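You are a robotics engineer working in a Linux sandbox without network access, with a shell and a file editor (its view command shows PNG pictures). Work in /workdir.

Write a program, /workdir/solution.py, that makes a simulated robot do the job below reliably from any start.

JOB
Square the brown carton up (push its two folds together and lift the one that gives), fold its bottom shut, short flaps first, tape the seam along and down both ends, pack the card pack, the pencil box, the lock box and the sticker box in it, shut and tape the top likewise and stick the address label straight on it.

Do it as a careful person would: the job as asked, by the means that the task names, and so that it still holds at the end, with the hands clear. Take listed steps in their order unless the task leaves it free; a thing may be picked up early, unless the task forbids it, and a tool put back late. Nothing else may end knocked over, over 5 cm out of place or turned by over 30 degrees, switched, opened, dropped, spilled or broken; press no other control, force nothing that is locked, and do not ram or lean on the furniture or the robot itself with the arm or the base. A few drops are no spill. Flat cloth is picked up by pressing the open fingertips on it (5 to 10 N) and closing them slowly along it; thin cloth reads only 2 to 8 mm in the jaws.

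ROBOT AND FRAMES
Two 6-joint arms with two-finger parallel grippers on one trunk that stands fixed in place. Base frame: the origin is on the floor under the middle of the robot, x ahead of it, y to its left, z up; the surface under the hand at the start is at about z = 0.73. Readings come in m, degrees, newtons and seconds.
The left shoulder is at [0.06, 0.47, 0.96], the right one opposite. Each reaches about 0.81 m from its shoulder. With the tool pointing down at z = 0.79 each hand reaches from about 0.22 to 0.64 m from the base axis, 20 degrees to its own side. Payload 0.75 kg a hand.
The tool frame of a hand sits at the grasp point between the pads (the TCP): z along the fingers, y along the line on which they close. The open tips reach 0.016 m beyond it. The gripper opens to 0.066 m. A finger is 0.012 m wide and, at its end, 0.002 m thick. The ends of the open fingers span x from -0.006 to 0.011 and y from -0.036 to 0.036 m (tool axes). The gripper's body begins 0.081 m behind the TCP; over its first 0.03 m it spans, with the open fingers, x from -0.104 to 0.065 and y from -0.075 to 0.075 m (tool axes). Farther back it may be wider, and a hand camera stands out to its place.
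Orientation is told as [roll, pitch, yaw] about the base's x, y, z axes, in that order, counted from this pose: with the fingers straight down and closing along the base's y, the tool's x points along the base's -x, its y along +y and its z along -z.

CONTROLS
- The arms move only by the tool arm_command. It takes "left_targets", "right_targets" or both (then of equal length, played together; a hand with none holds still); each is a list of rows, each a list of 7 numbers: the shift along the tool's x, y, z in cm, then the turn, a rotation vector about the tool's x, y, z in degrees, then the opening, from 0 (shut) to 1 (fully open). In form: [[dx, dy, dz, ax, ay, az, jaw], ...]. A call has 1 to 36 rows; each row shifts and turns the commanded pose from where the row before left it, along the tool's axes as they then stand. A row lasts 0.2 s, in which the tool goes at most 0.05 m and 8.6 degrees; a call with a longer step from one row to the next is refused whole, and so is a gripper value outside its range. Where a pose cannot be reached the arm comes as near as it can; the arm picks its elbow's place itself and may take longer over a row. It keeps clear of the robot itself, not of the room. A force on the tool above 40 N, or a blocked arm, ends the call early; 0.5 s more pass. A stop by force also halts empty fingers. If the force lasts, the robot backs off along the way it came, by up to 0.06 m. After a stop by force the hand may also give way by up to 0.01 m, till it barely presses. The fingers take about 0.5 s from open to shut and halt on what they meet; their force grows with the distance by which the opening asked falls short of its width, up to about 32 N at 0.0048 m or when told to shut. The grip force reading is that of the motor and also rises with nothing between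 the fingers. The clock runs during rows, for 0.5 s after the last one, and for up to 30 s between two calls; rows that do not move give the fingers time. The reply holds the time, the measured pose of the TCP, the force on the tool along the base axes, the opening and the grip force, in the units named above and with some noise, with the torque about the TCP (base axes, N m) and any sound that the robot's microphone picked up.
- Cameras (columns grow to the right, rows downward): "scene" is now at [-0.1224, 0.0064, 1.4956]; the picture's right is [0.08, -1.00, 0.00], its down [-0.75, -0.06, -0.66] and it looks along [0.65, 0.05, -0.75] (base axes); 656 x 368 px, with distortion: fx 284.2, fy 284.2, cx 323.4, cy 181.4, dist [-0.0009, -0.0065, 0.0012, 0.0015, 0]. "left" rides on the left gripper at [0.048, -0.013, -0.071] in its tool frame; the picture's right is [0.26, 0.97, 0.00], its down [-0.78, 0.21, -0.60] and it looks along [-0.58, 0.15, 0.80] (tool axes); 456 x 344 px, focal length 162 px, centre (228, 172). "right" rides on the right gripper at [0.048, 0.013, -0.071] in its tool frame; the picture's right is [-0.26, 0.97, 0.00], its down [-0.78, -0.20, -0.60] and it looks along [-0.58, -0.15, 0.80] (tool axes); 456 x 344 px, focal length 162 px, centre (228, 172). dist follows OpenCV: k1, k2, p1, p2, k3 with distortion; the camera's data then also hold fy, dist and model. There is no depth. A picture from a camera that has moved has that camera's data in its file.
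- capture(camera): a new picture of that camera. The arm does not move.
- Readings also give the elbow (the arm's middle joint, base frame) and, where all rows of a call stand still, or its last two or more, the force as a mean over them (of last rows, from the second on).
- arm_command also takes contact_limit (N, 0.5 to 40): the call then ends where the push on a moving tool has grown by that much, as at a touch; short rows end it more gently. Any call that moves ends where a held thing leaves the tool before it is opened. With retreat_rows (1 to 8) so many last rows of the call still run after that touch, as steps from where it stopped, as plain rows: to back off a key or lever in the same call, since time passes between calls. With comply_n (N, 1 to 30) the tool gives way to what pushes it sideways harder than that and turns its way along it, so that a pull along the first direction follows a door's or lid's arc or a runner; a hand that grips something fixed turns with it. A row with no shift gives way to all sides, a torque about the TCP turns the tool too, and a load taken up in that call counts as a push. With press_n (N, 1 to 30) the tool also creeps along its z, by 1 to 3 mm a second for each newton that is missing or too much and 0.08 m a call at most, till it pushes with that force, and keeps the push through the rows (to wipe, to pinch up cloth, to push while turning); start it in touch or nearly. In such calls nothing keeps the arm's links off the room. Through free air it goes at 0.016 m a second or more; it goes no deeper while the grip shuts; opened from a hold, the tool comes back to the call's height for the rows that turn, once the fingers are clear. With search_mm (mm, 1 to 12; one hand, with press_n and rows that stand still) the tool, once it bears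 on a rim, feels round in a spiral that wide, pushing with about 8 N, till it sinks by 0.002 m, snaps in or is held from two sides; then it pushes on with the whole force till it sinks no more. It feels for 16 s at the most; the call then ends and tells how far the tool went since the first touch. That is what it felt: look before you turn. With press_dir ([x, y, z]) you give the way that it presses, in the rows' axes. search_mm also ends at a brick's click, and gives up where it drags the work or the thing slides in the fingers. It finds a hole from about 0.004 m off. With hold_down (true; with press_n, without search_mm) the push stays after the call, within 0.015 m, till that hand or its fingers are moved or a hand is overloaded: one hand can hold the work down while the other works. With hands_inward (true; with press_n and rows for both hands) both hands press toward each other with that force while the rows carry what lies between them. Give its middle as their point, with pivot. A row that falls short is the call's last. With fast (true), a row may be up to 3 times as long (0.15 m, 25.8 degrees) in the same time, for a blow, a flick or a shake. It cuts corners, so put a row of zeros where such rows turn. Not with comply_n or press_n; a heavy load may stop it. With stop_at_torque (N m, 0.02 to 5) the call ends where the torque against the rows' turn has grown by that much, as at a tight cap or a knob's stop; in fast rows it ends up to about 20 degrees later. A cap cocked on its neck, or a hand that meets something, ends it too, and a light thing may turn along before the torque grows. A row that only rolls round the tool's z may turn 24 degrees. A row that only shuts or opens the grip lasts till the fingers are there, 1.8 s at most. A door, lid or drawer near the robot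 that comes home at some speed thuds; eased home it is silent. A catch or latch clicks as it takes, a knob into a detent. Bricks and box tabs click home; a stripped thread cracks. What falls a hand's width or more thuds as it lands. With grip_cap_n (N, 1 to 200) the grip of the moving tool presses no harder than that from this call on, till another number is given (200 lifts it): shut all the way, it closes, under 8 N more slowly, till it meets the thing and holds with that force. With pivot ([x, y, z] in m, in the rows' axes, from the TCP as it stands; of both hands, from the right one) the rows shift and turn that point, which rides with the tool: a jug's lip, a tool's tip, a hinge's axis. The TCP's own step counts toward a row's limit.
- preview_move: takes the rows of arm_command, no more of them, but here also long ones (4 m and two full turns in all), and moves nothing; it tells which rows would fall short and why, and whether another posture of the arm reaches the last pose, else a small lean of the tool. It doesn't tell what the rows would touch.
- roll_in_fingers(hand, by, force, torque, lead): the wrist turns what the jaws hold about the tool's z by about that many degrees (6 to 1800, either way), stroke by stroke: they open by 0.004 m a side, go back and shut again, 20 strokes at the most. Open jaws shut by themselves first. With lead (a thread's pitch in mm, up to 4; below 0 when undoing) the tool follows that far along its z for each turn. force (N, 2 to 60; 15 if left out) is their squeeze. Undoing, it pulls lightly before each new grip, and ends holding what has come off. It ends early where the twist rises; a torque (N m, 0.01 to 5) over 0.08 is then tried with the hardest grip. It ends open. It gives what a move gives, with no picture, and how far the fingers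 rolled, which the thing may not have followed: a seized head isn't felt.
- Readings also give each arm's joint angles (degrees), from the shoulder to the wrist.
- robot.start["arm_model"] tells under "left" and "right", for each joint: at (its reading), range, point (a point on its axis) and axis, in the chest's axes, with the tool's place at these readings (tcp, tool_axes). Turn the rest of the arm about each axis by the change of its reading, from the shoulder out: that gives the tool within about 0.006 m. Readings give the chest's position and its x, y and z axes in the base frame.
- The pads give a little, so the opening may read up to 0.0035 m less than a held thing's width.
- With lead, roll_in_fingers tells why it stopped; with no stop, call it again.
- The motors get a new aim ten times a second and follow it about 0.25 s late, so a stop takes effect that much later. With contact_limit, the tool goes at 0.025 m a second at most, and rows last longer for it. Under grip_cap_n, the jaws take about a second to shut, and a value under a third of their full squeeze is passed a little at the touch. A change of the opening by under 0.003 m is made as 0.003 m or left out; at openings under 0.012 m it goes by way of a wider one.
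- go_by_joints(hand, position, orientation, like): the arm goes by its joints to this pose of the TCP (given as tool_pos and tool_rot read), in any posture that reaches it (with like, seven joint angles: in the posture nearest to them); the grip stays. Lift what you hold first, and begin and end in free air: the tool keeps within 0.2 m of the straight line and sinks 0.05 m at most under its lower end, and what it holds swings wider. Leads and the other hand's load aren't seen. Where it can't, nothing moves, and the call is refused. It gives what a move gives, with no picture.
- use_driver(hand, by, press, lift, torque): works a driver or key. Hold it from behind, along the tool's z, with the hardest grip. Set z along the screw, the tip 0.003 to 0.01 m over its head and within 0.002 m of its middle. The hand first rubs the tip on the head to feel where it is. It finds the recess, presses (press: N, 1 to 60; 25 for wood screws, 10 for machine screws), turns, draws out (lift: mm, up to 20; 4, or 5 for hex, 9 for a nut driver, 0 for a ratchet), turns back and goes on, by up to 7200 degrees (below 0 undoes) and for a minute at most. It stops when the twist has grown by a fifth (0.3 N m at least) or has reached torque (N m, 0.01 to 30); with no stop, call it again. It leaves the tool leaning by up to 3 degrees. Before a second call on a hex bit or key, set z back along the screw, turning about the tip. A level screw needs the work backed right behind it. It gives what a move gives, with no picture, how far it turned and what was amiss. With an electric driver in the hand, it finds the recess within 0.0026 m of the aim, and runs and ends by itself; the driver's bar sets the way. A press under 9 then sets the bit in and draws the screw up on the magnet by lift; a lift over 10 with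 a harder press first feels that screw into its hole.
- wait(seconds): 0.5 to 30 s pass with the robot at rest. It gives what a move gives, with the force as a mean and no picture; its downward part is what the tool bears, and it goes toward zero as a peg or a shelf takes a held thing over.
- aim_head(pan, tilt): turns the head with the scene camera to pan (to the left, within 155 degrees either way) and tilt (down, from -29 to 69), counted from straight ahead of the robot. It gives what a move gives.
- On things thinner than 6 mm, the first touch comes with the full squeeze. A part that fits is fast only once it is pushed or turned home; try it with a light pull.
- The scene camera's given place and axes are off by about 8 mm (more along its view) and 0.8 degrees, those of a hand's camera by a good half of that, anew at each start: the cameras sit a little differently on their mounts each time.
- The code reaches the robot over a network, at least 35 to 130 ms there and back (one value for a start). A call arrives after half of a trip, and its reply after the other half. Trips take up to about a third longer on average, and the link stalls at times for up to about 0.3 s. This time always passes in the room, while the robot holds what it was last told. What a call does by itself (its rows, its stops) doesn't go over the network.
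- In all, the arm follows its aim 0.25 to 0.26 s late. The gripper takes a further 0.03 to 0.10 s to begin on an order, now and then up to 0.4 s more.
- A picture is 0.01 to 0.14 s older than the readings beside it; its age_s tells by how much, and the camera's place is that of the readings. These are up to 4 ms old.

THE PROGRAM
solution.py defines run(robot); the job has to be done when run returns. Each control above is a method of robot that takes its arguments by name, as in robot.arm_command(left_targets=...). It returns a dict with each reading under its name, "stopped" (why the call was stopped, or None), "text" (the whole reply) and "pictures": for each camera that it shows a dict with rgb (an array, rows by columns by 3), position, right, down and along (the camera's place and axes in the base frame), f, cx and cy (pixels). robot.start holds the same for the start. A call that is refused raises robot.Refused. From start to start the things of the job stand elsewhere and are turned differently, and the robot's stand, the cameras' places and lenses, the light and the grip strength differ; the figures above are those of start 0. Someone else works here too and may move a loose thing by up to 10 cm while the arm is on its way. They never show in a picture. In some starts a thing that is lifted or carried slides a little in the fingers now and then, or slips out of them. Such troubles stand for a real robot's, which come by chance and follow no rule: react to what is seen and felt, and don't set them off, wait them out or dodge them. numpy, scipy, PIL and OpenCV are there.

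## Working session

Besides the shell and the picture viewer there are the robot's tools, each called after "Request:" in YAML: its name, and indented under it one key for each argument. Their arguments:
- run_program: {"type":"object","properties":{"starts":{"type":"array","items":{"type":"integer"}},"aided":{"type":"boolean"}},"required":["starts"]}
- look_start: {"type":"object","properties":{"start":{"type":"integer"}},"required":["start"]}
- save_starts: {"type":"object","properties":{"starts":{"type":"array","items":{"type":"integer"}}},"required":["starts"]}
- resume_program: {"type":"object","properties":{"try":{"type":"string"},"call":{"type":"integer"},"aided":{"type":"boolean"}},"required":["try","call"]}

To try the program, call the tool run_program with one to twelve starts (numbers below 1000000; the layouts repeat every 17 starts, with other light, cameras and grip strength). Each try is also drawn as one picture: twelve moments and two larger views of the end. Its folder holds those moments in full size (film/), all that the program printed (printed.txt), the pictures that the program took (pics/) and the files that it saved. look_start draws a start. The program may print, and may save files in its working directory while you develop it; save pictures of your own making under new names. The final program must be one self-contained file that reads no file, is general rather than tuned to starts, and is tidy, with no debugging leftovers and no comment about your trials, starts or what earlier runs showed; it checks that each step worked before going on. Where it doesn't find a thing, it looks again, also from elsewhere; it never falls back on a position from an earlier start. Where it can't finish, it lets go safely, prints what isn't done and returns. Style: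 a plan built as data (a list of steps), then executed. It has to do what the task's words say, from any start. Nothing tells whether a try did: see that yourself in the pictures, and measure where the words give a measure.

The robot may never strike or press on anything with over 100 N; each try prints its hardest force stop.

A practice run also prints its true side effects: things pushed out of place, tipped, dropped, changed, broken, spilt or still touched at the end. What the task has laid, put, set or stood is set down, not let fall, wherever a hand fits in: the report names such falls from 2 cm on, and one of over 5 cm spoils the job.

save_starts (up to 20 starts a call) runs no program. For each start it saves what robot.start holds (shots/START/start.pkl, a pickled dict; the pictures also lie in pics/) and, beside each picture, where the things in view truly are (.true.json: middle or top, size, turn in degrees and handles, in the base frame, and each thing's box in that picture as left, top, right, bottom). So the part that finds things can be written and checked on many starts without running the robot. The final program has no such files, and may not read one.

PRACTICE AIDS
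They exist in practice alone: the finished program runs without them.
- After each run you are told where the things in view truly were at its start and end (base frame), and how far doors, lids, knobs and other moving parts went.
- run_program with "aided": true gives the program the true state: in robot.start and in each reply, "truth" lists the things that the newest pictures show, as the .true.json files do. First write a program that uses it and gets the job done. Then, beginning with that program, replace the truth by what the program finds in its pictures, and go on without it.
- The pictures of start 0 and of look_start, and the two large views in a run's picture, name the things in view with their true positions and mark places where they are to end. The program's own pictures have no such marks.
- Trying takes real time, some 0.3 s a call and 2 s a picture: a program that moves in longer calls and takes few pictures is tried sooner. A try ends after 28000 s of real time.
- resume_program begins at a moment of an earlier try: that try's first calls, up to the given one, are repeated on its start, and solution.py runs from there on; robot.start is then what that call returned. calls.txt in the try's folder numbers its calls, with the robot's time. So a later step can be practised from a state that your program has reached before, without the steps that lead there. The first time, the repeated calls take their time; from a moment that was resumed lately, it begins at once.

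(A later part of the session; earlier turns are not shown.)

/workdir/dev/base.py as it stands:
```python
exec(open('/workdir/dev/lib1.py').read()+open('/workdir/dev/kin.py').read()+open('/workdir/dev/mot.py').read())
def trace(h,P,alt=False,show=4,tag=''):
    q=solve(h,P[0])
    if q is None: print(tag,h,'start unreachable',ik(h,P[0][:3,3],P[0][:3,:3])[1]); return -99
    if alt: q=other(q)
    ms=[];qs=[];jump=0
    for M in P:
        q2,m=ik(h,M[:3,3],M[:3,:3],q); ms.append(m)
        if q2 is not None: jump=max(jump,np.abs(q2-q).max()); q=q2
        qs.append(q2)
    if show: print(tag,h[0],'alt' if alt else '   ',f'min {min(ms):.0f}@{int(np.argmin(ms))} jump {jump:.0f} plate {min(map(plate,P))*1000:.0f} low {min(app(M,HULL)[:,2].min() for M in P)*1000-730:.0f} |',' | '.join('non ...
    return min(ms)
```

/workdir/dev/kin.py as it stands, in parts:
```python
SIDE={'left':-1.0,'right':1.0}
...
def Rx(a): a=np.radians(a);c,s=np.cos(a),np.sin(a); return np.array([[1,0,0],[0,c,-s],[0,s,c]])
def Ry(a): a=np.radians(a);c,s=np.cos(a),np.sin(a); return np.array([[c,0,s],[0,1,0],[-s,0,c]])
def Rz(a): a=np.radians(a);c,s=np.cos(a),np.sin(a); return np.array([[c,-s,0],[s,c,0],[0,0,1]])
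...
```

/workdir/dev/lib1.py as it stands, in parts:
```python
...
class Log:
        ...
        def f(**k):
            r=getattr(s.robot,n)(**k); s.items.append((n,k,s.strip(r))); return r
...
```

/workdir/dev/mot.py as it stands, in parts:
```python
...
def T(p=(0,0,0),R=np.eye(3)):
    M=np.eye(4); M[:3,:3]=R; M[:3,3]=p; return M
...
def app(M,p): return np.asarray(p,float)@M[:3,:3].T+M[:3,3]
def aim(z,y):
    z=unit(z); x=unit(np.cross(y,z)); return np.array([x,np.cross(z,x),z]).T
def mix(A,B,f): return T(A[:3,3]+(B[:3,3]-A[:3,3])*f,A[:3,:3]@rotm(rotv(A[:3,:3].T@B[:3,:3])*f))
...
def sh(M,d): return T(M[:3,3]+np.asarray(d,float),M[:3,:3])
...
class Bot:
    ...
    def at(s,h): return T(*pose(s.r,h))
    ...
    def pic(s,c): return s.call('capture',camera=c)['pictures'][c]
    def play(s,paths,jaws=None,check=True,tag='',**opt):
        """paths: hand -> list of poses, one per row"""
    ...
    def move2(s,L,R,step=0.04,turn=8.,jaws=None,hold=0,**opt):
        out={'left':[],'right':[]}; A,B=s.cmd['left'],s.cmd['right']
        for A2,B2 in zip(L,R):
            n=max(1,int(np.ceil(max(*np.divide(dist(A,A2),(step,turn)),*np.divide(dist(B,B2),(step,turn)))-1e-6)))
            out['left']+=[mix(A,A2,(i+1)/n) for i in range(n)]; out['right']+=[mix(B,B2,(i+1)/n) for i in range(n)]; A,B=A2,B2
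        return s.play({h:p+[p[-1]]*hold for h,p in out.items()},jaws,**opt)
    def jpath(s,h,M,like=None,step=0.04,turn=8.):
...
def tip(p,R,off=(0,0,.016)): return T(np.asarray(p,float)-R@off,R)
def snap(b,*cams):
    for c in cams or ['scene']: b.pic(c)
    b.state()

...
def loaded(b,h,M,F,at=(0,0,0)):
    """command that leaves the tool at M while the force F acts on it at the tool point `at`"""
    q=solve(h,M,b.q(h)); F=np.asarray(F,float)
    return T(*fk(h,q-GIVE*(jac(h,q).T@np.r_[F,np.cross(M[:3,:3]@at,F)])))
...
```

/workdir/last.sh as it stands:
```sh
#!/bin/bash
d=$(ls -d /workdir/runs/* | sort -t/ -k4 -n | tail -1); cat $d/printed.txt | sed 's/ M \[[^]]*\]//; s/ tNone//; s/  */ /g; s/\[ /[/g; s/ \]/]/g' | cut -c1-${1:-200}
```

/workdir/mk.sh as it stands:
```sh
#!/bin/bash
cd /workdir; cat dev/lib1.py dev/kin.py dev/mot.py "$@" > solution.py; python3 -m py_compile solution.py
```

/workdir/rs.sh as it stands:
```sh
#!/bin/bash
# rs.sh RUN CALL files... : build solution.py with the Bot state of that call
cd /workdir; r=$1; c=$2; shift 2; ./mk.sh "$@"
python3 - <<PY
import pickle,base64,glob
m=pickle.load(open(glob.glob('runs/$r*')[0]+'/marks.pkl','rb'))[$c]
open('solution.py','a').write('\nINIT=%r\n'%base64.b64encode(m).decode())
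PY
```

```bash
cd /workdir && for e in e13 e21 e22 e23 e26 e25 e27; do echo "### $e"; cat dev/$e.py; done
```

```text
### e13
def body(b):
    C=flat_frame(b)
    b.call('aim_head',pan=-8,tilt=52)
    RL=lambda t:Rz(-90)@Ry(-t)@R0; RR=lambda t:Rz(90)@Ry(-t)@R0
    cor=(-.006,0,.016)
    L=lambda y,z,t: C@tip([0,y,z],RL(t),cor); R=lambda y,z,t: C@tip([0,y,z],RR(t),cor)
    D=lambda y,z: C@tip([0,y,z],Rz(45)@R0)
    b.swing('right',D(-.09,.05),tag='over'); b.move('right',D(-.09,.003),step=.008,tag='press'); b.move('right',D(-.045,.003),step=.008,tag='drag')
    b.move('right',D(-.045,.06),tag='up'); b.pic('scene'); C=flat_frame(b)
    tl,tr=13,22
    b.play({'left':b.jpath('left',L(.12,.05,tl)),'right':b.jpath('right',R(-.275,.05,tr))},{'left':.7,'right':.7},tag='over')
    b.move2([L(.118,.04,tl),L(.118,.022,tl)],[R(-.27,.04,tr),R(-.27,.027,tr)],step=.012,tag='down')
    touch(b,'left',[0,0,-.035]); touch(b,'right',[0,0,-.035])
    zl=app(inv(C)@b.at('left'),cor)[2]; zr=app(inv(C)@b.at('right'),cor)[2]
    b.move2([L(.095,zl,tl)],[R(-.257,zr+.001,tr)],step=.005,tag='in')
    b.move('right',R(-.247,zr+.013,tr),R(-.239,zr+.041,tr),step=.005,tag='lift')
    for k in range(8):
        snap(b); th=b.fresh['brown carton left wall']['now']
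        if th>8: break
        b.move('right',sh(b.cmd['right'],[-.001,.006,0.001]),step=.003)
    else: return
    def both(th,psi,tl,tr,push,up):
        u=np.array([np.cos(np.radians(psi)),np.sin(np.radians(psi))]); a=np.radians(th-psi); w=np.array([-np.cos(a),np.sin(a)])
        H=np.array([-.105,.004]); pl=H+.21*u; pr=H+.15*w; d=unit(pl-pr)*push/2
        return L(*(pl-d+[0,zl+up-.004]),tl),R(*(pr+d+[0,zr+up-.012]),tr)
    def go(a,c,n,tag):
        P=[both(*(np.array(a)+(np.array(c)-a)*(i+1)/n)) for i in range(n)]
        b.move2([p[0] for p in P],[p[1] for p in P],step=.008,turn=4,tag=tag); snap(b); return c
    s=(35,0,20,20,.015,0); go(s,s,1,'35')
    s=go(s,(80,0,45,10,.01,0),4,'80'); snap(b,'left','right')
    s=go(s,(105,12,55,0,.01,.006),4,'105'); snap(b,'left','right')
    s=go(s,(135,25,70,0,.01,.008),4,'135'); snap(b,'left','right')
    s=go(s,(110,8,60,0,.01,.006),4,'110')
    s=go(s,(90,0,50,0,.0,.002),3,'90')
    s=go(s,(70,0,50,0,-.02,.002),2,'off')
    b.call('wait',seconds=5); snap(b)
    s=go(s,(50,0,50,0,-.03,.002),2,'off')
    b.call('wait',seconds=20); snap(b)
### e21
def body(b):
    b.move2([sh(b.cmd['left'],[0,.02,.02]),sh(b.cmd['left'],[0,.15,.2])],[sh(b.cmd['right'],[0,-.02,.01]),sh(b.cmd['right'],[0,-.04,.04])])
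    b.move('right',sh(b.cmd['right'],[0,0,.1]))
    b.pic('scene'); C=tube(b); th=np.radians(wall(b)); a=30
    G=lambda a:Ry(a)@Rz(25)@aim(X,-Z)
    P=C@T([-.122+.012,-.15*np.cos(th)-.005,.004+.15*np.sin(th)+.010],G(a)); back=sh(P,[-.028,0,0])
    b.swing('right',sh(back,[0,0,.06]),jaw=1,tag='over'); b.move('right',back,P,step=.012,tag='in'); snap(b,'right','scene')
    b.play({'right':[sh(P,[0,0,z]) for z in(.004,.008,.014,.02,.026)]},{'right':0},tag='pinch'); snap(b,'right','scene')
    y=P[1,3]; x=P[0,3]
    b.move('right',T([x+.01,y,.97],G(38)),T([x+.02,y,1.01],G(58)),T([x+.03,y+.02,1.05],G(80)),step=.015,turn=5,tag='lift'); snap(b)
    b.move('right',T([.385,-.03,1.03],G(110)),turn=5,step=.015,tag='turn'); snap(b)
    arc=lambda t,a:T(np.array([.312,-.03,.735])+Ry(t-90)@[.155,0,.232],G(a))
    b.move('right',arc(74,110),step=.008,tag='down'); snap(b)
    b.move('right',arc(82,100),arc(90,92),step=.008,turn=3,tag='arc'); snap(b)
    b.grip('right',.6); snap(b); b.move('right',sh(b.cmd['right'],[0,-.02,.065]),step=.015,tag='off'); snap(b)
    print([(n,t.get('centre'),t.get('now')) for n,t in b.fresh.items() if 'carton' in n])
### e22
def body(b):
    b.move2([sh(b.cmd['left'],[0,.02,.02]),sh(b.cmd['left'],[0,.15,.2])],[sh(b.cmd['right'],[0,-.02,.01]),sh(b.cmd['right'],[0,-.04,.04])])
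    b.move('right',sh(b.cmd['right'],[0,0,.1]))
    b.pic('scene'); C=tube(b); th=np.radians(wall(b)); a=30
    G=lambda a:Ry(a)@Rz(25)@aim(X,-Z)
    P=C@T([-.122+.012,-.15*np.cos(th)-.005,.004+.15*np.sin(th)+.010],G(a)); back=sh(P,[-.028,0,0])
    b.swing('right',sh(back,[0,0,.06]),jaw=1,tag='over'); b.move('right',back,P,step=.012,tag='in')
    b.play({'right':[sh(P,[0,0,z]) for z in(.004,.008,.014,.02,.026)]},{'right':0},tag='pinch')
    y=P[1,3]; x=P[0,3]
    b.move('right',T([x+.01,y,.97],G(38)),T([x+.02,y,1.01],G(58)),T([x+.04,y,1.05],G(80)),T([.44,-.07,1.02],G(92)),T([.485,-.07,.99],G(94)),step=.015,turn=5,tag='lift'); snap(b)
    b.move('right',T([.485,-.07,.962],G(94)),step=.005,tag='down'); snap(b)
    w=np.array(b.fresh['brown carton back wall']['centre']); S=T([w[0]-.077,w[1],.73],Rz(b.fresh['brown carton']['yaw']+90)); print('S',S[:3,3],w)
    RL=Rz(-90)@Ry(-42)@R0; Hn=np.array([.015,.105,.164])
    def F(al,r=.048,off=0): return S@tip(Hn+Rx(al)@[0,.004+off,r],RL)
    b.swing('left',sh(F(0,off=.05),[0,0,.02]),jaw=0,tag='over'); b.move('left',F(0,off=.04),F(0),step=.008,tag='in'); snap(b)
    al=0
    for to in(20,45,90,110,130):
        b.move('left',*[F(x) for x in np.arange(al+5,to+1,5)],step=.008,tag=f'to{to}'); snap(b)
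        b.move('left',F(to,off=.05),step=.012,tag='off'); snap(b)
        al=max(0,to-45); b.move('left',F(al,off=.01),step=.012)
    b.move('left',F(0,off=.05)); b.call('wait',seconds=20); snap(b,'left','scene')
### e23
def body(b):
    b.grip('right',.6); b.move('right',sh(b.cmd['right'],[0,-.03,.065]),sh(b.cmd['right'],[-.06,-.15,.09]),step=.02,tag='off'); snap(b)
    S=stand(b); print('S',S[:3,3],rotv(S[:3,:3]))
    def F(h,al,tau,g=None,r=.054,off=0):
        s=-SIDE[h]; rho=np.radians(al+tau)
        if g is None: g=(.004*np.cos(rho)+(.076-r)*np.sin(rho))*np.clip((100-al-tau)/25,0,1)
        R=Rx(-s*tau)@R0
        return S@tip(np.array([0,s*.105,.164])+Rx(s*al)@[0,s*(.004+off),r],R,(0,s*g/2,.016))
    both=lambda f,**k:b.move2(f('left'),f('right'),**k)
    b.play({h:b.jpath(h,sh(F(h,0,25,0),[0,0,.055])) for h in SIDE},{h:1 for h in SIDE},tag='over')
    both(lambda h:[F(h,0,18)],step=.012,tag='down'); snap(b,'left','right','scene')
    b.play({h:[b.cmd[h]]*6 for h in SIDE},{h:0 for h in SIDE},grip_cap_n=8,tag='pinch'); snap(b)
    S=T([.39,-.01,.733]); both(lambda h:[F(h,0,6)],step=.008,tag='carry'); snap(b); S=T([.39,-.01,.73])
    tau=lambda al:np.interp(al,[0,45,90,130],[6,24,42,34])
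    al=0
    for to in(15,30,45,65,90,110,130):
        both(lambda h:[F(h,x,tau(x)) for x in np.arange(al+5,to+1,5)],step=.008,tag=f'to{to}'); snap(b); al=to
    both(lambda h:[b.cmd[h]@T([0,0,-.05]),b.cmd[h]@T([0,0,-.13])],step=.015,tag='off'); snap(b)
    b.call('wait',seconds=20); snap(b)
### e26
def body(b):
    S=stand(b); hz=.168
    b.move2([sh(b.cmd['left'],[0,.1,.1])],[sh(b.cmd['right'],[0,-.03,.1])],grip_cap_n=200)
    G=T([-.077,0,.232],Ry(90)@Rz(15)@aim(X,-Z))
    b.swing('right',sh(S@G,[0,-.01,.05]),jaw=1); b.move('right',S@G,step=.012); b.grip('right',0); snap(b)
    E=lambda a:T([.38,-.05,.733],Rz(a))
    b.move('right',sh(S@G,[0,0,.003]),E(35)@G,E(65)@G,sh(E(65)@G,[0,0,-.003]),step=.012,turn=5,tag='turn'); b.grip('right',.6); b.move('right',b.cmd['right']@T([0,0,-.06]),step=.015); 
    b.move('right',sh(b.cmd['right'],[-.05,-.12,0])); snap(b)
    S=stand(b); print('S',S[:3,3],rotv(S[:3,:3]))
    def F(h,al,p,r=.052,off=0,y=0):
        s=-SIDE[h]; R=Ry(90-p)@R0 if s>0 else Ry(p-90)@R0@Rz(180)
        return S@tip(np.array([s*.075,y,hz])+Ry(-s*al)@[s*(.004+off),0,r],R,(-.006*np.clip(al/60,0,1),0,.016))
    b.play({'left':b.jpath('left',F('left',36,35,off=.04,y=.03)),'right':b.jpath('right',F('right',0,35,off=.04))},{'left':.8,'right':.8}); snap(b,'left','scene')
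    b.move2([F('left',36,35,y=.03)],[F('right',0,35)],step=.012,tag='in'); snap(b)
    for f0,f1 in((0,.33),(.33,.66),(.66,1)):
        fs=np.linspace(f0,f1,7)[1:]
        b.move2([F('left',36+f*60,35-10*f,y=.03) for f in fs],[F('right',f*96,35) for f in fs],step=.012,tag='fold'); snap(b)
    snap(b,'left','right')
    L=lambda x,z,p=18:S@tip([x,.03,hz+z],Ry(90-p)@R0,(-.006,0,.016))
    b.move('right',sh(b.cmd['right'],S[:3,:3]@[-.015,0,0]),step=.005)
    b.move('left',L(.02,.008),L(-.02,.008),L(-.02,-.006),step=.005,tag='over'); snap(b,'left','scene')
    b.move('right',sh(b.cmd['right'],[0,-.01,.05]),step=.012); snap(b,'left','scene')
    b.move('right',sh(b.cmd['right'],[0,-.2,.05])); b.call('aim_head',pan=-25,tilt=50); snap(b)
    g=b.truth['red tape gun']; G=T(g['centre'],Rz(g['yaw']))
    H=T([-0.052,-0.017,-0.002],Ry(-20)@R0@Rz(180))
    b.swing('right',sh(G@H,[0,0,.1]),jaw=1,tag='over'); b.move('right',G@H,step=.012,tag='down'); b.grip('right',0,tag='grip'); snap(b,'right','scene')
    b.move('right',sh(G@H,[.02,0,.1]),sh(G@H,[.03,0,.2]),step=.012,tag='lift'); snap(b,'right','scene')
    H=T([-0.052,-0.017,-0.002],Ry(-50)@R0@Rz(180))
    G=true_gun(b,(b.at('right')@inv(H))[:3,:3]); H=inv(G)@b.at('right'); print('H',H[:3,3],rotv(H[:3,:3]@Rz(180)@R0))
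### e25
def body(b):
    S=stand(b); hz=.164
    RR=lambda t:Rz(90)@Ry(-t)@R0@Rz(180); RL=lambda t:Rz(-90)@Ry(-t)@R0
    H2=lambda z:S@tip([.015,-.068,hz+z],RR(48))
    H1=lambda x,y,z,t=33,o=0:S@tip([x,y,hz+z],Rx(-o)@Ry(-t)@R0)
    b.move('left',sh(b.cmd['left'],[0,.03,.05]),grip_cap_n=200); b.move('right',sh(b.cmd['right'],[0,-.03,.03]),grip_cap_n=200)
    b.swing('right',H2(.06)); b.move('right',H2(-.016),step=.008,tag='hold'); snap(b)
    b.swing('left',H1(.048,.018,.10,33,8),jaw=1); snap(b,'left','scene')
    b.move('left',H1(.048,.018,.05),H1(.048,.016,-.02),step=.008,tag='down'); snap(b,'left','scene')
    b.move('left',H1(.048,0,-.048),step=.005,tag='mid'); snap(b,'left','scene')
    b.move('right',H2(.03),step=.012,tag='off'); snap(b,'left','scene')
    def P(h,be,back=0):
        s=SIDE[h]; R=RR(75) if s>0 else RL(75)
        return S@T([s*.075,0,hz+.004],Ry(-s*be))@T([s*.002,-s*(.097+back),.047],R)
    b.move('right',sh(P('right',0,.05),[-.02,0,0]),P('right',0,.045),jaw=.7,step=.02); b.move('right',P('right',0),step=.012,tag='in'); snap(b,'right','scene')
    b.grip('right',0,tag='pinch'); snap(b)
    b.move('right',*[P('right',x) for x in range(5,41,5)],tag='roll'); snap(b,'left','scene')
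    b.grip('left',.3); snap(b)
    b.move('left',H1(.03,0,.01,22,5),H1(.012,.005,.07,10,22),H1(.01,.03,.12,10,35),step=.012,turn=5,tag='out'); snap(b)
    b.move('right',*[P('right',x) for x in range(45,71,5)],tag='roll'); snap(b)
    b.move('left',sh(b.cmd['left'],[-.04,.13,0])); b.swing('left',P('left',0,.05),jaw=.7); b.move('left',P('left',0),step=.012,tag='in'); snap(b,'left','scene')
    b.grip('left',0,tag='pinch'); snap(b)
    b.move('left',*[P('left',x) for x in range(5,41,5)],tag='roll'); snap(b)
    b.move('left',*[P('left',x) for x in range(45,71,5)],tag='roll'); snap(b)
    b.move2([P('left',x) for x in(75,80,85)],[P('right',x) for x in(75,80,85)],tag='roll'); snap(b)
    b.move2([P('left',x) for x in(70,55,40)],[P('right',x) for x in(70,55,40)],turn=5,tag='back'); snap(b)
    b.play({h:[b.cmd[h]]*3 for h in SIDE},{h:.3 for h in SIDE}); b.move2([P('left',40,.07)],[P('right',40,.07)],step=.015,tag='off'); snap(b)
### e27
def body(b):
    S=stand(b); hz=.168
    def P(be,back=0):
        return S@T([-.075,0,hz],Ry(be))@T([-.002,.093+back,.05],Rz(-90)@Ry(-72)@R0@Rz(180))
    b.swing('left',sh(P(0,.07),[-.02,.08,.06]),jaw=.7); b.move('left',P(0,.07),step=.02); b.move('left',P(0),step=.012,tag='in'); snap(b,'left','scene')
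    b.grip('left',0,tag='pinch'); snap(b)
    if b.gap('left')<.001: return
    b.move('left',*[P(x) for x in range(5,41,5)],tag='roll'); snap(b)
    b.move('left',*[P(x) for x in range(45,81,5)],tag='roll'); snap(b,'left','scene')
    b.move('left',*[P(x) for x in range(70,39,-10)],turn=5,tag='back'); b.grip('left',.4); b.move('left',P(40,.06),step=.015); 
    b.move('left',sh(b.cmd['left'],[0,.1,.08])); snap(b)
    S=stand(b); print('S',S[:3,3],rotv(S[:3,:3]))
    def F(h,al,p,r=.056,off=0,y=.03,f=0):
        s=-SIDE[h]; R=Ry(90-p)@R0 if s>0 else Ry(p-90)@R0@Rz(180)
        return loaded(b,h,S@tip(np.array([s*.075,y,hz])+Ry(-s*al)@[s*(.004+off),0,r],R,(-.006*np.clip(al/60,0,1),0,.016)),S[:3,:3]@Ry(-s*al)@[s*f,0,0])
    b.play({h:b.jpath(h,sh(F(h,38,40,off=.04),[0,0,.03])) for h in SIDE},{'left':.7,'right':.7}); snap(b,'left','scene')
    b.move2([F('left',38,40)],[F('right',38,45)],step=.012,tag='in'); snap(b)
    for a0,a1 in((38,60),(60,75),(75,90)):
        fs=np.linspace(a0,a1,5)[1:]
        b.move2([F('left',a,np.interp(a,[38,90],[40,28]),f=(a-30)/6) for a in fs],[F('right',a,50,r=np.interp(a,[60,90],[.056,.045]),f=(a-30)/6) for a in fs],step=.012,tag='fold'); snap(b)
    snap(b,'left','right')
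    L=lambda x,z,F=0,p=28:loaded(b,'left',S@tip([x,.03,hz+z],Ry(90-p)@R0,(-.006,0,.016)),[0,0,F])
    b.move('left',L(.015,.012,8),L(-.018,.012,8),L(-.018,.004,16),step=.005,tag='over'); snap(b,'left','scene')
    b.move('right',sh(b.cmd['right'],[0,-.02,.07]),step=.012); snap(b,'left','scene')
    b.move('left',L(-.018,.004,22),step=.005,tag='more'); snap(b,'left','scene')
    b.move('right',sh(b.cmd['right'],[0,-.15,.05])); b.call('aim_head',pan=-25,tilt=50); snap(b)
    g=b.truth['red tape gun']; G=T(g['centre'],Rz(g['yaw']))
    H=T([-0.056,-0.017,-0.002],Ry(-20)@R0@Rz(180))
    b.swing('right',sh(G@H,[0,0,.1]),jaw=1,tag='over'); b.move('right',G@H,step=.012,tag='down'); b.grip('right',0,tag='grip')
    b.move('right',sh(G@H,[.02,0,.1]),sh(G@H,[.03,0,.2]),step=.012,tag='lift'); snap(b)
    H=T([-0.052,-0.017,-0.002],Ry(-30)@R0@Rz(180))
    G=true_gun(b,(b.at('right')@inv(H))[:3,:3]); H=inv(G)@b.at('right'); print('H',H[:3,3],rotv(H[:3,:3]@Rz(180)@R0)); b.mem['H']=H; b.mem['S']=S; b.call('aim_head',pan=-8,tilt=50); snap(b)
```

```bash
cd /workdir && for e in e28 e31 e32 e33 e34 e35 e37 e38 e39; do echo "### $e"; cat dev/$e.py; done; cat /tmp/t.py
```

```text
### e28
def body(b):
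    S=stand(b) if 0 else T([.386,-.045,.73],Rz(67)); top=.170
    g=lambda s,z,t,x=0:gunpose(S,s,z,t,x)@b.mem['H']
    b.swing('right',g(.12,.24,70,-.16),tag='turn'); b.move('right',g(.15,.22,82),step=.02); b.mem['H']=gstate(b,S)
    b.move('right',g(.145,top-.04,82),step=.012); b.mem['H']=gstate(b,S)
    b.move('right',g(.125,top-.04,82),step=.005); gstate(b,S)
    b.move('right',g(.11,top-.04,82),step=.004); gstate(b,S)
    b.move('right',g(.11,top-.01,82),step=.004); gstate(b,S)
    b.move('right',g(.108,top+.006,80),g(.095,top+.008,70),step=.004); gstate(b,S)
    b.move('right',g(.06,top+.004,60),step=.005); gstate(b,S,'left','scene')
    b.move('right',g(.03,top+.004,55),step=.005); gstate(b,S,'left','scene')
    print(list(b.fresh))
### e31
def body(b):
    S=T([.387,-.043,.73],Rz(67)); top=.170
    g=lambda s,z,t,x=0:gunpose(S,s,z,t,x)@b.mem['H']
    look(b,'left',app(S,[.18,-.03,.29]),app(S,[0,-.0,.15])); gstate(b,S,'left')
    for s,z in((.03,-.01),(.015,-.01),(0,-.02),(-.015,-.02),(-.03,-.03),(-.045,-.03),(-.06,-.04),(-.075,-.04)):
        b.move('right',g(s,top+z,55),step=.005); gstate(b,S,'left')
    b.pic('scene')
### e32
def body(b):
    S=T([.387,-.043,.73],Rz(67)); top=.170
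    g=lambda s,z,t,x=0:gunpose(S,s,z,t,x)@b.mem['H']
    L=lambda x,y,z,F=0,p=32:loaded(b,'left',S@tip([x,y,.168+z],Ry(90-p)@R0,(-.006,0,.016)),[0,0,F])
    b.move('left',sh(b.cmd['left'],[0,.08,.03]))
    b.move('right',g(-.09,top-.02,55),g(-.11,top-.015,50),step=.005); gstate(b,S)
    b.swing('left',L(.03,-.03,.05),jaw=.7); b.move('left',L(.015,-.03,.004),L(.015,-.03,.004,22),step=.005); gstate(b,S,'left','scene')
    for s,z,t in((-.125,-.01,42),(-.135,-.01,35),(-.142,-.01,32),(-.145,-.015,30),(-.135,-.02,30),(-.12,-.025,30),(-.11,-.035,30),(-.11,-.045,30),(-.11,-.055,30)):
        b.move('right',g(s,top+z,t),step=.005); gstate(b,S)
### e33
def body(b):
    S=T([.387,-.043,.73],Rz(67)); top=.170
    g=lambda s,z,t,x=0:gunpose(S,s,z,t,x)@b.mem['H']
    s=-.115; z=top-.025
    for k in range(16):
        b.move('right',g(s,z,20,-.006),step=.005); M=(S[:3,:3].T@b.r['right_moment'])[0]; print('   M',M,s,z); gstate(b,S)
        s+=np.clip((1.1-M)*.02,-.005,.007)
        if M>.9: z-=.008
### e34
def body(b):
    snap(b); S=stand(b); print('S',S[:3,3],rotv(S[:3,:3]))
    def F(h,al,tau,r=.06,off=0):
        s=-SIDE[h]; return S@tip(np.array([0,s*.105,.164])+Rx(s*al)@[0,s*off,r],Rx(-s*tau)@R0)
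    both=lambda f,**k:b.move2(f('left'),f('right'),**k)
    # straddle each flap's free edge with half-open jaws, then swing it
    b.play({h:b.jpath(h,sh(F(h,45,35,.1),[0,0,.03])) for h in SIDE},{h:0 for h in SIDE},grip_cap_n=200)
    both(lambda h:[F(h,80,35,.085),F(h,82,30,.068)],step=.008,tag='under'); snap(b)
    tau=lambda a:np.interp(a,[-90,0,80],[20,20,30])
    for to in(0,-30,-60,-85):
        both(lambda h:[F(h,x,tau(x),.064) for x in np.arange(70 if to==0 else to+50,to-1,-5)],step=.008,tag=f'to{to}'); snap(b); print(b.r['left_moment'],b.r['right_moment'])
        both(lambda h:[F(h,x,tau(x),.064) for x in np.arange(to,75,10)],step=.012,tag=f'back'); snap(b)
### e35
def body(b):
    S=T([.427,-.062,.73],Rz(71)); top=.170
    g=lambda s,z,t,x=0:gunpose(S,s,z,t,x)@b.mem['H']
    b.move('right',g(-.15,top-.03,25),g(-.16,top+.04,35),step=.012); gstate(b,S)
    b.move('left',sh(b.cmd['left'],[0,.01,.05]),sh(b.cmd['left'],[-.05,.2,.08]))
    b.move('right',g(-.05,top+.08,50),g(0,top+.08,60,-.05),g(.08,.26,70,-.18)); 
    G=T([.416,-.476,.759],Rz(10)); H=T([-.05,-.02,0],Ry(-36)@R0@Rz(180))
    b.swing('right',sh(G@H,[0,0,.12]));
    b.move('right',sh(G@H,[0,0,.02]),step=.012); touch(b,'right',[0,0,-.03],limit=6); b.grip('right',1)
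    b.move('right',sh(b.cmd['right'],[0.02,0,.15])); snap(b)
    look(b,'left',[.42,.2,.88],[.53,.16,.8]); snap(b,'left')
    look(b,'left',[.48,.29,.84],[.53,.16,.8],low=.77); snap(b,'left')
    print(b.fresh.get('address label'),b.fresh.get('label feeder'))
### e37
def body(b):
    def lab(*c):
        snap(b,*c); print('   ',{k:v for k,v in b.fresh.get('address label',{}).items() if k not in('name','box','size')},b.fresh.get('label feeder',{}).get('centre'),b.r.get('heard'),b.r['left_moment'])
    G=lambda p,yaw=0:Rz(yaw)@Ry(p)@aim(X,Z)
    t=b.truth['address label']; L=T(t['centre'],Rz(t['yaw']+90))
    P=lambda x,z=0,p=12,y=-.026:L@tip([x,y,z],G(p))
    b.swing('left',P(-.09,.05,20,0),jaw=.3); b.move('left',P(-.045,.011),step=.012)
    b.move('left',P(-.017,.011),step=.008); lab('left'); b.grip('left',0,grip_cap_n=200); lab('left')
    for x,y,z,p in((-.014,-.026,.022,25),(-.008,-.024,.030,40),(0,-.020,.038,55),(.008,-.014,.046,65),(.016,-.008,.055,70),(.024,0,.065,70),(.03,0,.09,70)):
        b.move('left',P(x,z,p,y),step=.003,turn=4); lab('left')
    lab('scene')
### e38
def body(b):
    def lab(*c):
        snap(b,*c); print('   ',{k:v for k,v in b.fresh.get('address label',{}).items() if k not in('name','box','size')},b.r.get('heard'),b.r['left_moment'])
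    S=T([.457,-.09,.90],Rz(-23))
    G=lambda p,yaw=0:Rz(yaw)@Ry(p)@aim(X,Z)
    P=lambda x,y,z,p=29:S@tip([x,y,z],G(p))
    b.move('left',sh(b.cmd['left'],[-.05,0,.1])); b.swing('left',P(-.03,.015,.06)); lab('left','scene')
    b.move('left',P(-.03,.015,.025),step=.008); lab('left','scene')
    touch(b,'left',[0,0,-.035],limit=4); lab('left','scene')
    t=b.fresh['address label']; c=np.array(t['centre']); c[2]=.9
    Q=lambda d:T(c,S[:3,:3])@tip(d,Rz(100)@Ry(-25)@R0)
    b.swing('right',sh(Q([0,0,.1]),[0,-.12,0]),jaw=0); b.swing('right',Q([.015,0,.04])); b.move('right',Q([.015,0,.02]),step=.01); touch(b,'right',[0,0,-.035],limit=8); lab('left','scene')
    b.grip('left',.15); lab('left')
    b.move('left',b.cmd['left']@T([0,0,-.015]),step=.003); lab('left')
    b.move('left',b.cmd['left']@T([0,0,-.04]),step=.005); lab('left')
    b.move('right',sh(b.cmd['right'],[0,0,.05]),step=.01); lab('left','right','scene')
### e39
def body(b):
    b.pic('scene'); c=b.fresh['brown carton inside']; S=T([*c['top'][:2],.73],Rz(c['yaw']+90)); E=T([.37,-.06,.73],Rz(85)); N=14
    def P(h,S,z,a,p,off=0,f=0):
        s=-SIDE[h]; R=aim(-s*X,Y*s); R=R if R[2,0]>0 else R@Rz(180)
        M=S@T([0,0,z],Rx(-a))@tip([s*(.079+off),0,0],Ry(-s*p)@R)
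        return loaded(b,h,M,S[:3,:3]@[s*f,0,0],(0,0,.016))
    def both(f,**k):
        b.move2(f('left'),f('right'),**k); d=app(b.at('left'),[0,0,.016])-app(b.at('right'),[0,0,.016]); print('   apart',np.linalg.norm(d).round(3),d[2].round(3)); return np.linalg.norm(d)
    both(lambda h:[P(h,S,.2,0,6,.03),P(h,S,.125,0,6,.025)],step=.02,tag='in')
    d0=both(lambda h:[P(h,S,.124,0,6,0,N)],step=.008,tag='squeeze')
    d=both(lambda h:[P(h,mix(S,E,f*f),.124+.085*f,0,6*(1-f),0,N) for f in np.linspace(0,1,7)[1:]],step=.012,turn=5,tag='lift'); snap(b)
    if d<d0-.02: return
    for a0 in(0,60,120): d=both(lambda h:[P(h,E,.21,a,0,0,N) for a in np.arange(a0+6,a0+61,6)],turn=6.1,tag='roll'); snap(b)
    if d<d0-.02: return
    F=T([.37,-.04,.73],Rz(70))
    for f0 in(0,.5): both(lambda h:[P(h,mix(E,F,f),.21-.125*f,180,-25*f,0,N) for f in np.linspace(f0,f0+.5,5)[1:]],step=.012,turn=5,tag='lower'); snap(b)
    both(lambda h:[P(h,F,.044,180,-28,0,N)],step=.005,tag='down'); snap(b)
    both(lambda h:[P(h,F,.046,180,-28,0.02)],step=.008,tag='free'); snap(b)
    both(lambda h:[sh(P(h,F,.05,180,-30,0.05),[0,0,.03]),sh(P(h,F,.05,180,-30,0.08),[0,0,.15])],step=.02,tag='off'); snap(b)
exec(open('/workdir/dev/base.py').read())
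def V(h,D,z,a,p,off=0):
    s=-SIDE[h]; R=aim(-s*X,Y*s); R=R if R[2,0]>0 else R@Rz(180)
    return D@T([0,0,z],Rx(-a))@T([s*.102,0,0],Rz(-12))@tip([s*off,0,0],Ry(-s*p)@R)
def flip(h,D,E,F,way):
    out=[]
    for f in np.linspace(0,1,5): out.append(V(h,mix(D,E,f),.122+.08*f,0,20*(1-f)))
    for a in np.arange(0,181,7.5): out.append(V(h,E,.2,way*a,0))
    for f in np.linspace(0,1,8): out.append(V(h,mix(E,F,f),.2-.15*f,way*180,-25*f))
    return out
for az,az2,az3 in((128,100,100),(117,100,110),(117,117,117),(117,90,120)):
  for way in(1,-1):
    for h in SIDE:
        trace(h,flip(h,T([.39,-.04,.73],Rz(az)),T([.38,-.04,.73],Rz(az2)),T([.38,-.04,.73],Rz(az3)),way),tag=f'{az} {way}')
```

View /workdir/start0/pics/000_scene.png

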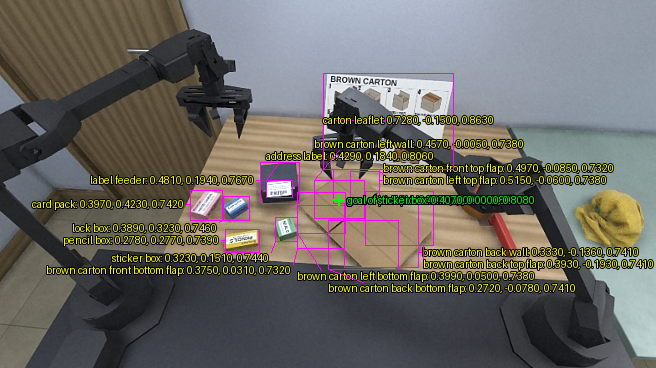

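```bash
cd /workdir && cat > dev/e40.py <<'EOF'
def body(b):
    b.pic('scene'); c=b.fresh['brown carton inside']; az=c['yaw']+180; print(c)
    D=T([*c['top'][:2],.73],Rz(az-33)); E=T([.385,-.04,.73],Rz(100)); F=T([.385,-.04,.73],Rz(95)); N=12
    def V(h,D,z,a,p,off=0,f=0):
        s=-SIDE[h]; R=aim(-s*X,Y*s); R=R if R[2,0]>0 else R@Rz(180)
        M=D@T([0,0,z],Rx(-a))@T([s*.102,0,0],Rz(-12))@tip([s*off,0,0],Ry(-s*p)@R)
        return loaded(b,h,M,D[:3,:3]@[s*f,0,0],(0,0,.016))
    def both(f,**k):
        b.move2(f('left'),f('right'),**k); d=app(b.at('left'),[0,0,.016])-app(b.at('right'),[0,0,.016]); print('   apart',np.linalg.norm(d).round(3),d[2].round(3)); return np.linalg.norm(d)
    b.play({h:b.jpath(h,V(h,D,.24,0,25,.06)) for h in SIDE},{h:1 for h in SIDE},grip_cap_n=200); snap(b)
    both(lambda h:[V(h,D,.125,0,20,.045)],step=.02,tag='down')
    both(lambda h:[V(h,D,.124,0,20,.005)],step=.01,tag='in'); snap(b,'left','right','scene')
    d0=both(lambda h:[V(h,D,.124,0,20,0,N)],step=.008,tag='squeeze'); snap(b,'left','right','scene')
    d=both(lambda h:[V(h,mix(D,E,f*f),.124+.08*f,0,20*(1-f),0,N) for f in np.linspace(0,1,7)[1:]],step=.012,turn=5,tag='lift'); snap(b)
    if d<d0-.03: return
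    for a0 in(0,60,120): d=both(lambda h:[V(h,E,.204,a,0,0,N) for a in np.arange(a0+6,a0+61,6)],turn=6.1,tag='roll'); snap(b)
    if d<d0-.03: return
    for f0 in(0,.5): both(lambda h:[V(h,mix(E,F,f),.204-.125*f,180,-25*f,0,N) for f in np.linspace(f0,f0+.5,5)[1:]],step=.012,turn=5,tag='lower'); snap(b)
    both(lambda h:[V(h,F,.044,180,-28,0,N)],step=.005,tag='down'); snap(b)
    both(lambda h:[V(h,F,.046,180,-28,0.02)],step=.008,tag='free'); snap(b)
    both(lambda h:[sh(V(h,F,.05,180,-30,0.05),[0,0,.03]),sh(V(h,F,.05,180,-30,0.07),[0,0,.15])],step=.02,tag='off'); snap(b)
EOF
./rs.sh 057 328 dev/e40.py; tail -5 runs/057*/calls.txt
```

```text
328 454.7 s capture
329 458.3 s arm_command
330 458.5 s capture
331 461.3 s arm_command
332 461.4 s capture
```

Request:
resume_program:
  try: "057_start12"
  call: 328
  aided: true

```text
start 12: the program ran to its end; ended at 489 s after 30 calls; force stops 0; side effects: none; picture: runs/070_start12/film.png
truly, at the start (base frame, m): card pack middle [0.282, 0.125, 0.742], turned -87.0 degrees; brown carton inside top [0.347, -0.075, 0.808], turned -90.0 degrees; pencil box middle [0.469, 0.301, 0.739], turned 163.0 degrees; lock box middle [0.365, 0.3, 0.746], turned 152.0 degrees; sticker box middle [0.468, 0.176, 0.744], turned 128.0 degrees; address label middle [0.53, 0.16, 0.806], turned -90.0 degrees; brown carton left bottom flap middle [0.307, -0.045, 0.738], turned to 0.0 degrees (shut 90.0, open 0.0); brown carton front bottom flap middle [0.303, -0.075, 0.732], turned to 0.0 degrees (shut 90.0, open 0.0); brown carton left wall middle [0.387, -0.045, 0.738], turned to 2.0 degrees (shut 90.0, open 0.0); brown carton back bottom flap middle [0.303, -0.225, 0.741], turned to 0.0 degrees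 (shut 90.0, open 0.0); brown carton back wall middle [0.387, -0.225, 0.741], turned to 178.0 degrees (shut 90.0, open 0.0); brown carton left top flap middle [0.467, -0.045, 0.738], turned to 0.0 degrees (shut 90.0, open 0.0); brown carton front top flap middle [0.471, -0.075, 0.732], turned to 0.0 degrees (shut 90.0, open 0.0); label feeder middle [0.583, 0.16, 0.767], turned -90.0 degrees; brown carton back top flap middle [0.471, -0.225, 0.741], turned to 0.0 degrees (shut 90.0, open 0.0)
truly, at the end (base frame, m): brown carton middle [0.444, -0.083, 0.778], turned -128.0 degrees; card pack middle [0.281, 0.13, 0.742], turned -85.0 degrees; pencil box middle [0.469, 0.301, 0.739], turned 163.0 degrees; lock box middle [0.365, 0.3, 0.746], turned 152.0 degrees; sticker box middle [0.471, 0.181, 0.744], turned 128.0 degrees; address label middle [0.53, 0.16, 0.806], turned -90.0 degrees; brown carton right top flap middle [0.317, -0.12, 0.857], turned to 0.0 degrees (shut 90.0, open 0.0); brown carton left top flap middle [0.448, 0.049, 0.857], turned to -1.1 degrees (shut 90.0, open 0.0); brown carton back top flap middle [0.322, 0.011, 0.861], turned to 0.4 degrees (shut 90.0, open 0.0); brown carton front top flap middle [0.443, -0.082, 0.862], turned to 0.9 degrees (shut 90.0, open 0.0); brown carton right wall middle [0.317, -0.12, 0.778], turned to 89.8 degrees (shut 90.0, open 0.0); brown carton left wall middle [0.448, 0.049, 0.778], turned to 89.8 degrees (shut 90.0, open 0.0); brown carton back wall middle [0.322, 0.011, 0.777], turned to 90.2 degrees (shut 90.0, open 0.0); brown carton right bottom flap middle [0.341, -0.09, 0.736], turned to 89.9 degrees (shut 90.0, open 0.0); brown carton left bottom flap middle [0.425, 0.018, 0.736], turned to 89.9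 degrees (shut 90.0, open 0.0); brown carton front bottom flap middle [0.413, -0.06, 0.732], turned to 89.9 degrees (shut 90.0, open 0.0)
truly, parts that move: brown carton left bottom flap turns from 90 (shut) to 0 (open) degrees: 0 at the start, 0 to 90 on the way, 89.9 at the end; brown carton front bottom flap turns from 90 (shut) to 0 (open) degrees: 0 at the start, 0 to 89.9 on the way, 89.9 at the end; brown carton left wall turns from 90 (shut) to 0 (open) degrees: 2 at the start, 2 to 90.1 on the way, 89.8 at the end; brown carton back bottom flap turns from 90 (shut) to 0 (open) degrees: 0 at the start, 0 to 90.3 on the way, 90.2 at the end; brown carton back wall turns from 90 (shut) to 0 (open) degrees: 178 at the start, 89.9 to 178 on the way, 90.2 at the end; brown carton left top flap turns from 90 (shut) to 0 (open) degrees: 0 at the start, -1.2 to 0 on the way, -1.1 at the end; brown carton front top flap turns from 90 (shut) to 0 (open) degrees: 0 at the start, 0 to 0.9 on the way, 0.9 at the end; brown carton back top flap turns from 90 (shut) to 0 (open) degrees: 0 at the start, 0 to 1.2 on the way, 0.4 at the end
-16,7 gap 65.9 q 20,44,103,78,66,-144
   apart 0.196 -0.002
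   TRUE  BBF=90 FBF=90 LBF=90 LW=90 RBF=90 carton[0.447, -0.084, 0.777] y-127.0 t90
#355 486s free l at 368,88,781 err 2,-6,-2 F 2,-3,-2 gap 65.9 q 40,38,122,138,47,-166
#355 486s free r at 400,-170,788 err -4,5,5 F -2,0,2 gap 65.9 q 18,44,103,76,67,-144
   apart 0.232 -0.007
   TRUE  BBF=90 FBF=90 LBF=90 LW=90 RBF=90 carton[0.444, -0.083, 0.778] y-128.0 t90
#357 488s off l at 349,137,930 err -2,-5,-8 F 1,-2,-3 gap 65.9 q 35,6,132,107,34,-132
#357 488s off r at 412,-220,932 err -7,2,-6 F 0,1,-4 gap 65.9 q 12,24,104,63,78,-124
   apart 0.335 -0.002
   TRUE  FBF=90 LBF=90 LW=90 RBF=90 carton[0.444, -0.083, 0.778] y-128.0 t90
real 62
```

```bash
cd /workdir && ./last.sh 170
```

```text
{'name': 'brown carton inside', 'top': [0.427, -0.062, 0.891], 'size': [0.198, 0.138], 'yaw': -19.0}
#330 458s l at 337,82,972 err 6,-3,-5 F 5,-3,-1 gap 65.9 q 49,3,129,139,21,33
#330 458s r at 519,-212,977 err -4,-3,0 F -10,-1,1 gap 65.9 q 10,45,58,62,98,72
 TRUE BBF=90 FBF=90 LBF=90 LW=90 carton[0.402, -0.134, 0.851] y-19.0 t90 inside[0.427, -0.062, 0.891] y-19.0 t
#332 461s down l at 342,71,859 err 4,-2,-1 F -2,3,3 gap 65.9 q 49,26,130,162,48,8
#332 461s down r at 515,-198,866 err -1,-1,5 F 2,1,1 gap 65.9 q 11,57,62,66,93,58
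 apart 0.29 -0.006
#333 462s in l at 356,35,857 err 0,-1,-2 F -5,5,2 gap 65.9 q 51,30,122,162,43,8
#333 462s in r at 500,-167,851 err 2,-7,-8 F 10,1,-4 gap 65.9 q 14,56,66,68,89,58
 apart 0.219 0.006
 TRUE BBF=90 FBF=90 LBF=90 LW=90 RBF=90 carton[0.395, -0.131, 0.851] y-26.0 t90 inside[0.429, -0.062, 0.891] y-26.0 t
#337 464s squeeze l at 358,31,857 err -7,3,-13 F -13,18,4 gap 65.9 q 52,30,121,162,42,9
#337 464s squeeze r at 499,-165,852 err 27,-38,-7 F 14,-12,-3 gap 65.9 q 14,56,66,68,88,57
 apart 0.212 0.005
 TRUE BBF=90 FBF=90 LBF=90 LW=90 RBF=90 carton[0.395, -0.129, 0.851] y-28.0 t90 inside[0.431, -0.061, 0.891] y-28.0 t
#341 468s lift l at 369,73,933 err 10,7,-5 F -7,14,2 gap 65.9 q 32,32,116,117,74,29
#341 468s lift r at 409,-165,931 err 24,-26,-3 F 8,-12,-5 gap 65.9 q 17,30,120,108,80,30
 apart 0.21 0.002
 TRUE BBF=90 FBF=90 LBF=90 LW=90 RBF=90 carton[0.33, -0.084, 0.941] y-55.0 t91 inside[0.393, -0.039, 0.98] y-55.0 t
#343 471s roll l at 382,80,932 err 24,15,-10 F 5,8,-4 gap 65.9 q 33,25,119,117,60,-26
#343 471s roll r at 398,-157,935 err 11,-18,4 F -5,-13,2 gap 65.9 q 18,37,115,108,93,-31
 apart 0.206 -0.009
 TRUE BBF=90 FBF=90 LBF=90 LW=90 RBF=90 carton[0.349, -0.072, 0.886] y-76.0 t46 inside[0.354, -0.03, 0.961] y-76.0 t
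#345 474s roll l at 374,74,941 err 20,10,-2 F 2,9,1 gap 65.9 q 39,20,125,137,53,-97
#345 474s roll r at 400,-153,932 err 9,-15,1 F -4,-12,-0 gap 65.9 q 18,42,103,97,97,-84
 apart 0.198 0.003
 TRUE BBF=90 FBF=90 LBF=90 LW=90 RBF=90 carton[0.408, -0.078, 0.876] y-107.0 t41 inside[0.347, -0.033, 0.917] y-107.0 t
#347 477s roll l at 359,66,938 err 8,2,-1 F -1,8,3 gap 65.9 q 44,25,128,152,67,-168
#347 477s roll r at 407,-156,929 err 13,-18,-6 F 4,-8,-4 gap 65.9 q 17,40,98,88,94,-136
 apart 0.196 0.009
 TRUE BBF=90 FBF=90 LBF=90 LW=90 RBF=90 carton[0.451, -0.079, 0.92] y-122.0 t86 inside[0.383, -0.037, 0.886] y-122.0 t
#349 479s lower l at 362,68,876 err 6,6,-5 F -5,13,2 gap 65.9 q 42,30,126,146,57,-167
#349 479s lower r at 402,-154,877 err 11,-16,-0 F 5,-8,-2 gap 65.9 q 18,40,101,82,82,-140
 apart 0.195 -0.001
 TRUE BBF=90 FBF=90 LBF=90 LW=90 RBF=90 carton[0.447, -0.08, 0.863] y-124.0 t89
#351 482s lower l at 372,70,816 err 10,11,-8 F -4,13,2 gap 65.9 q 41,35,121,138,45,-163
#351 482s lower r at 398,-153,824 err 12,-14,5 F 3,-9,1 gap 65.9 q 20,40,104,78,68,-142
 apart 0.196 -0.009
 TRUE BBF=90 FBF=90 LBF=90 LW=90 RBF=90 carton[0.449, -0.081, 0.807] y-127.0 t91
#353 484s down l at 373,68,792 err 10,9,1 F -10,20,14 gap 65.9 q 42,38,119,139,45,-164
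#353 484s down r at 397,-155,793 err 10,-18,8 F -3,-16,7 gap 65.9 q 20,44,103,78,66,-144
 apart 0.196 -0.002
 TRUE BBF=90 FBF=90 LBF=90 LW=90 RBF=90 carton[0.447, -0.084, 0.777] y-127.0 t90
#355 486s free l at 368,88,781 err 2,-6,-2 F 2,-3,-2 gap 65.9 q 40,38,122,138,47,-166
#355 486s free r at 400,-170,788 err -4,5,5 F -2,0,2 gap 65.9 q 18,44,103,76,67,-144
 apart 0.232 -0.007
 TRUE BBF=90 FBF=90 LBF=90 LW=90 RBF=90 carton[0.444, -0.083, 0.778] y-128.0 t90
#357 488s off l at 349,137,930 err -2,-5,-8 F 1,-2,-3 gap 65.9 q 35,6,132,107,34,-132
#357 488s off r at 412,-220,932 err -7,2,-6 F 0,1,-4 gap 65.9 q 12,24,104,63,78,-124
 apart 0.335 -0.002
 TRUE FBF=90 LBF=90 LW=90 RBF=90 carton[0.444, -0.083, 0.778] y-128.0 t90
real 62 
```

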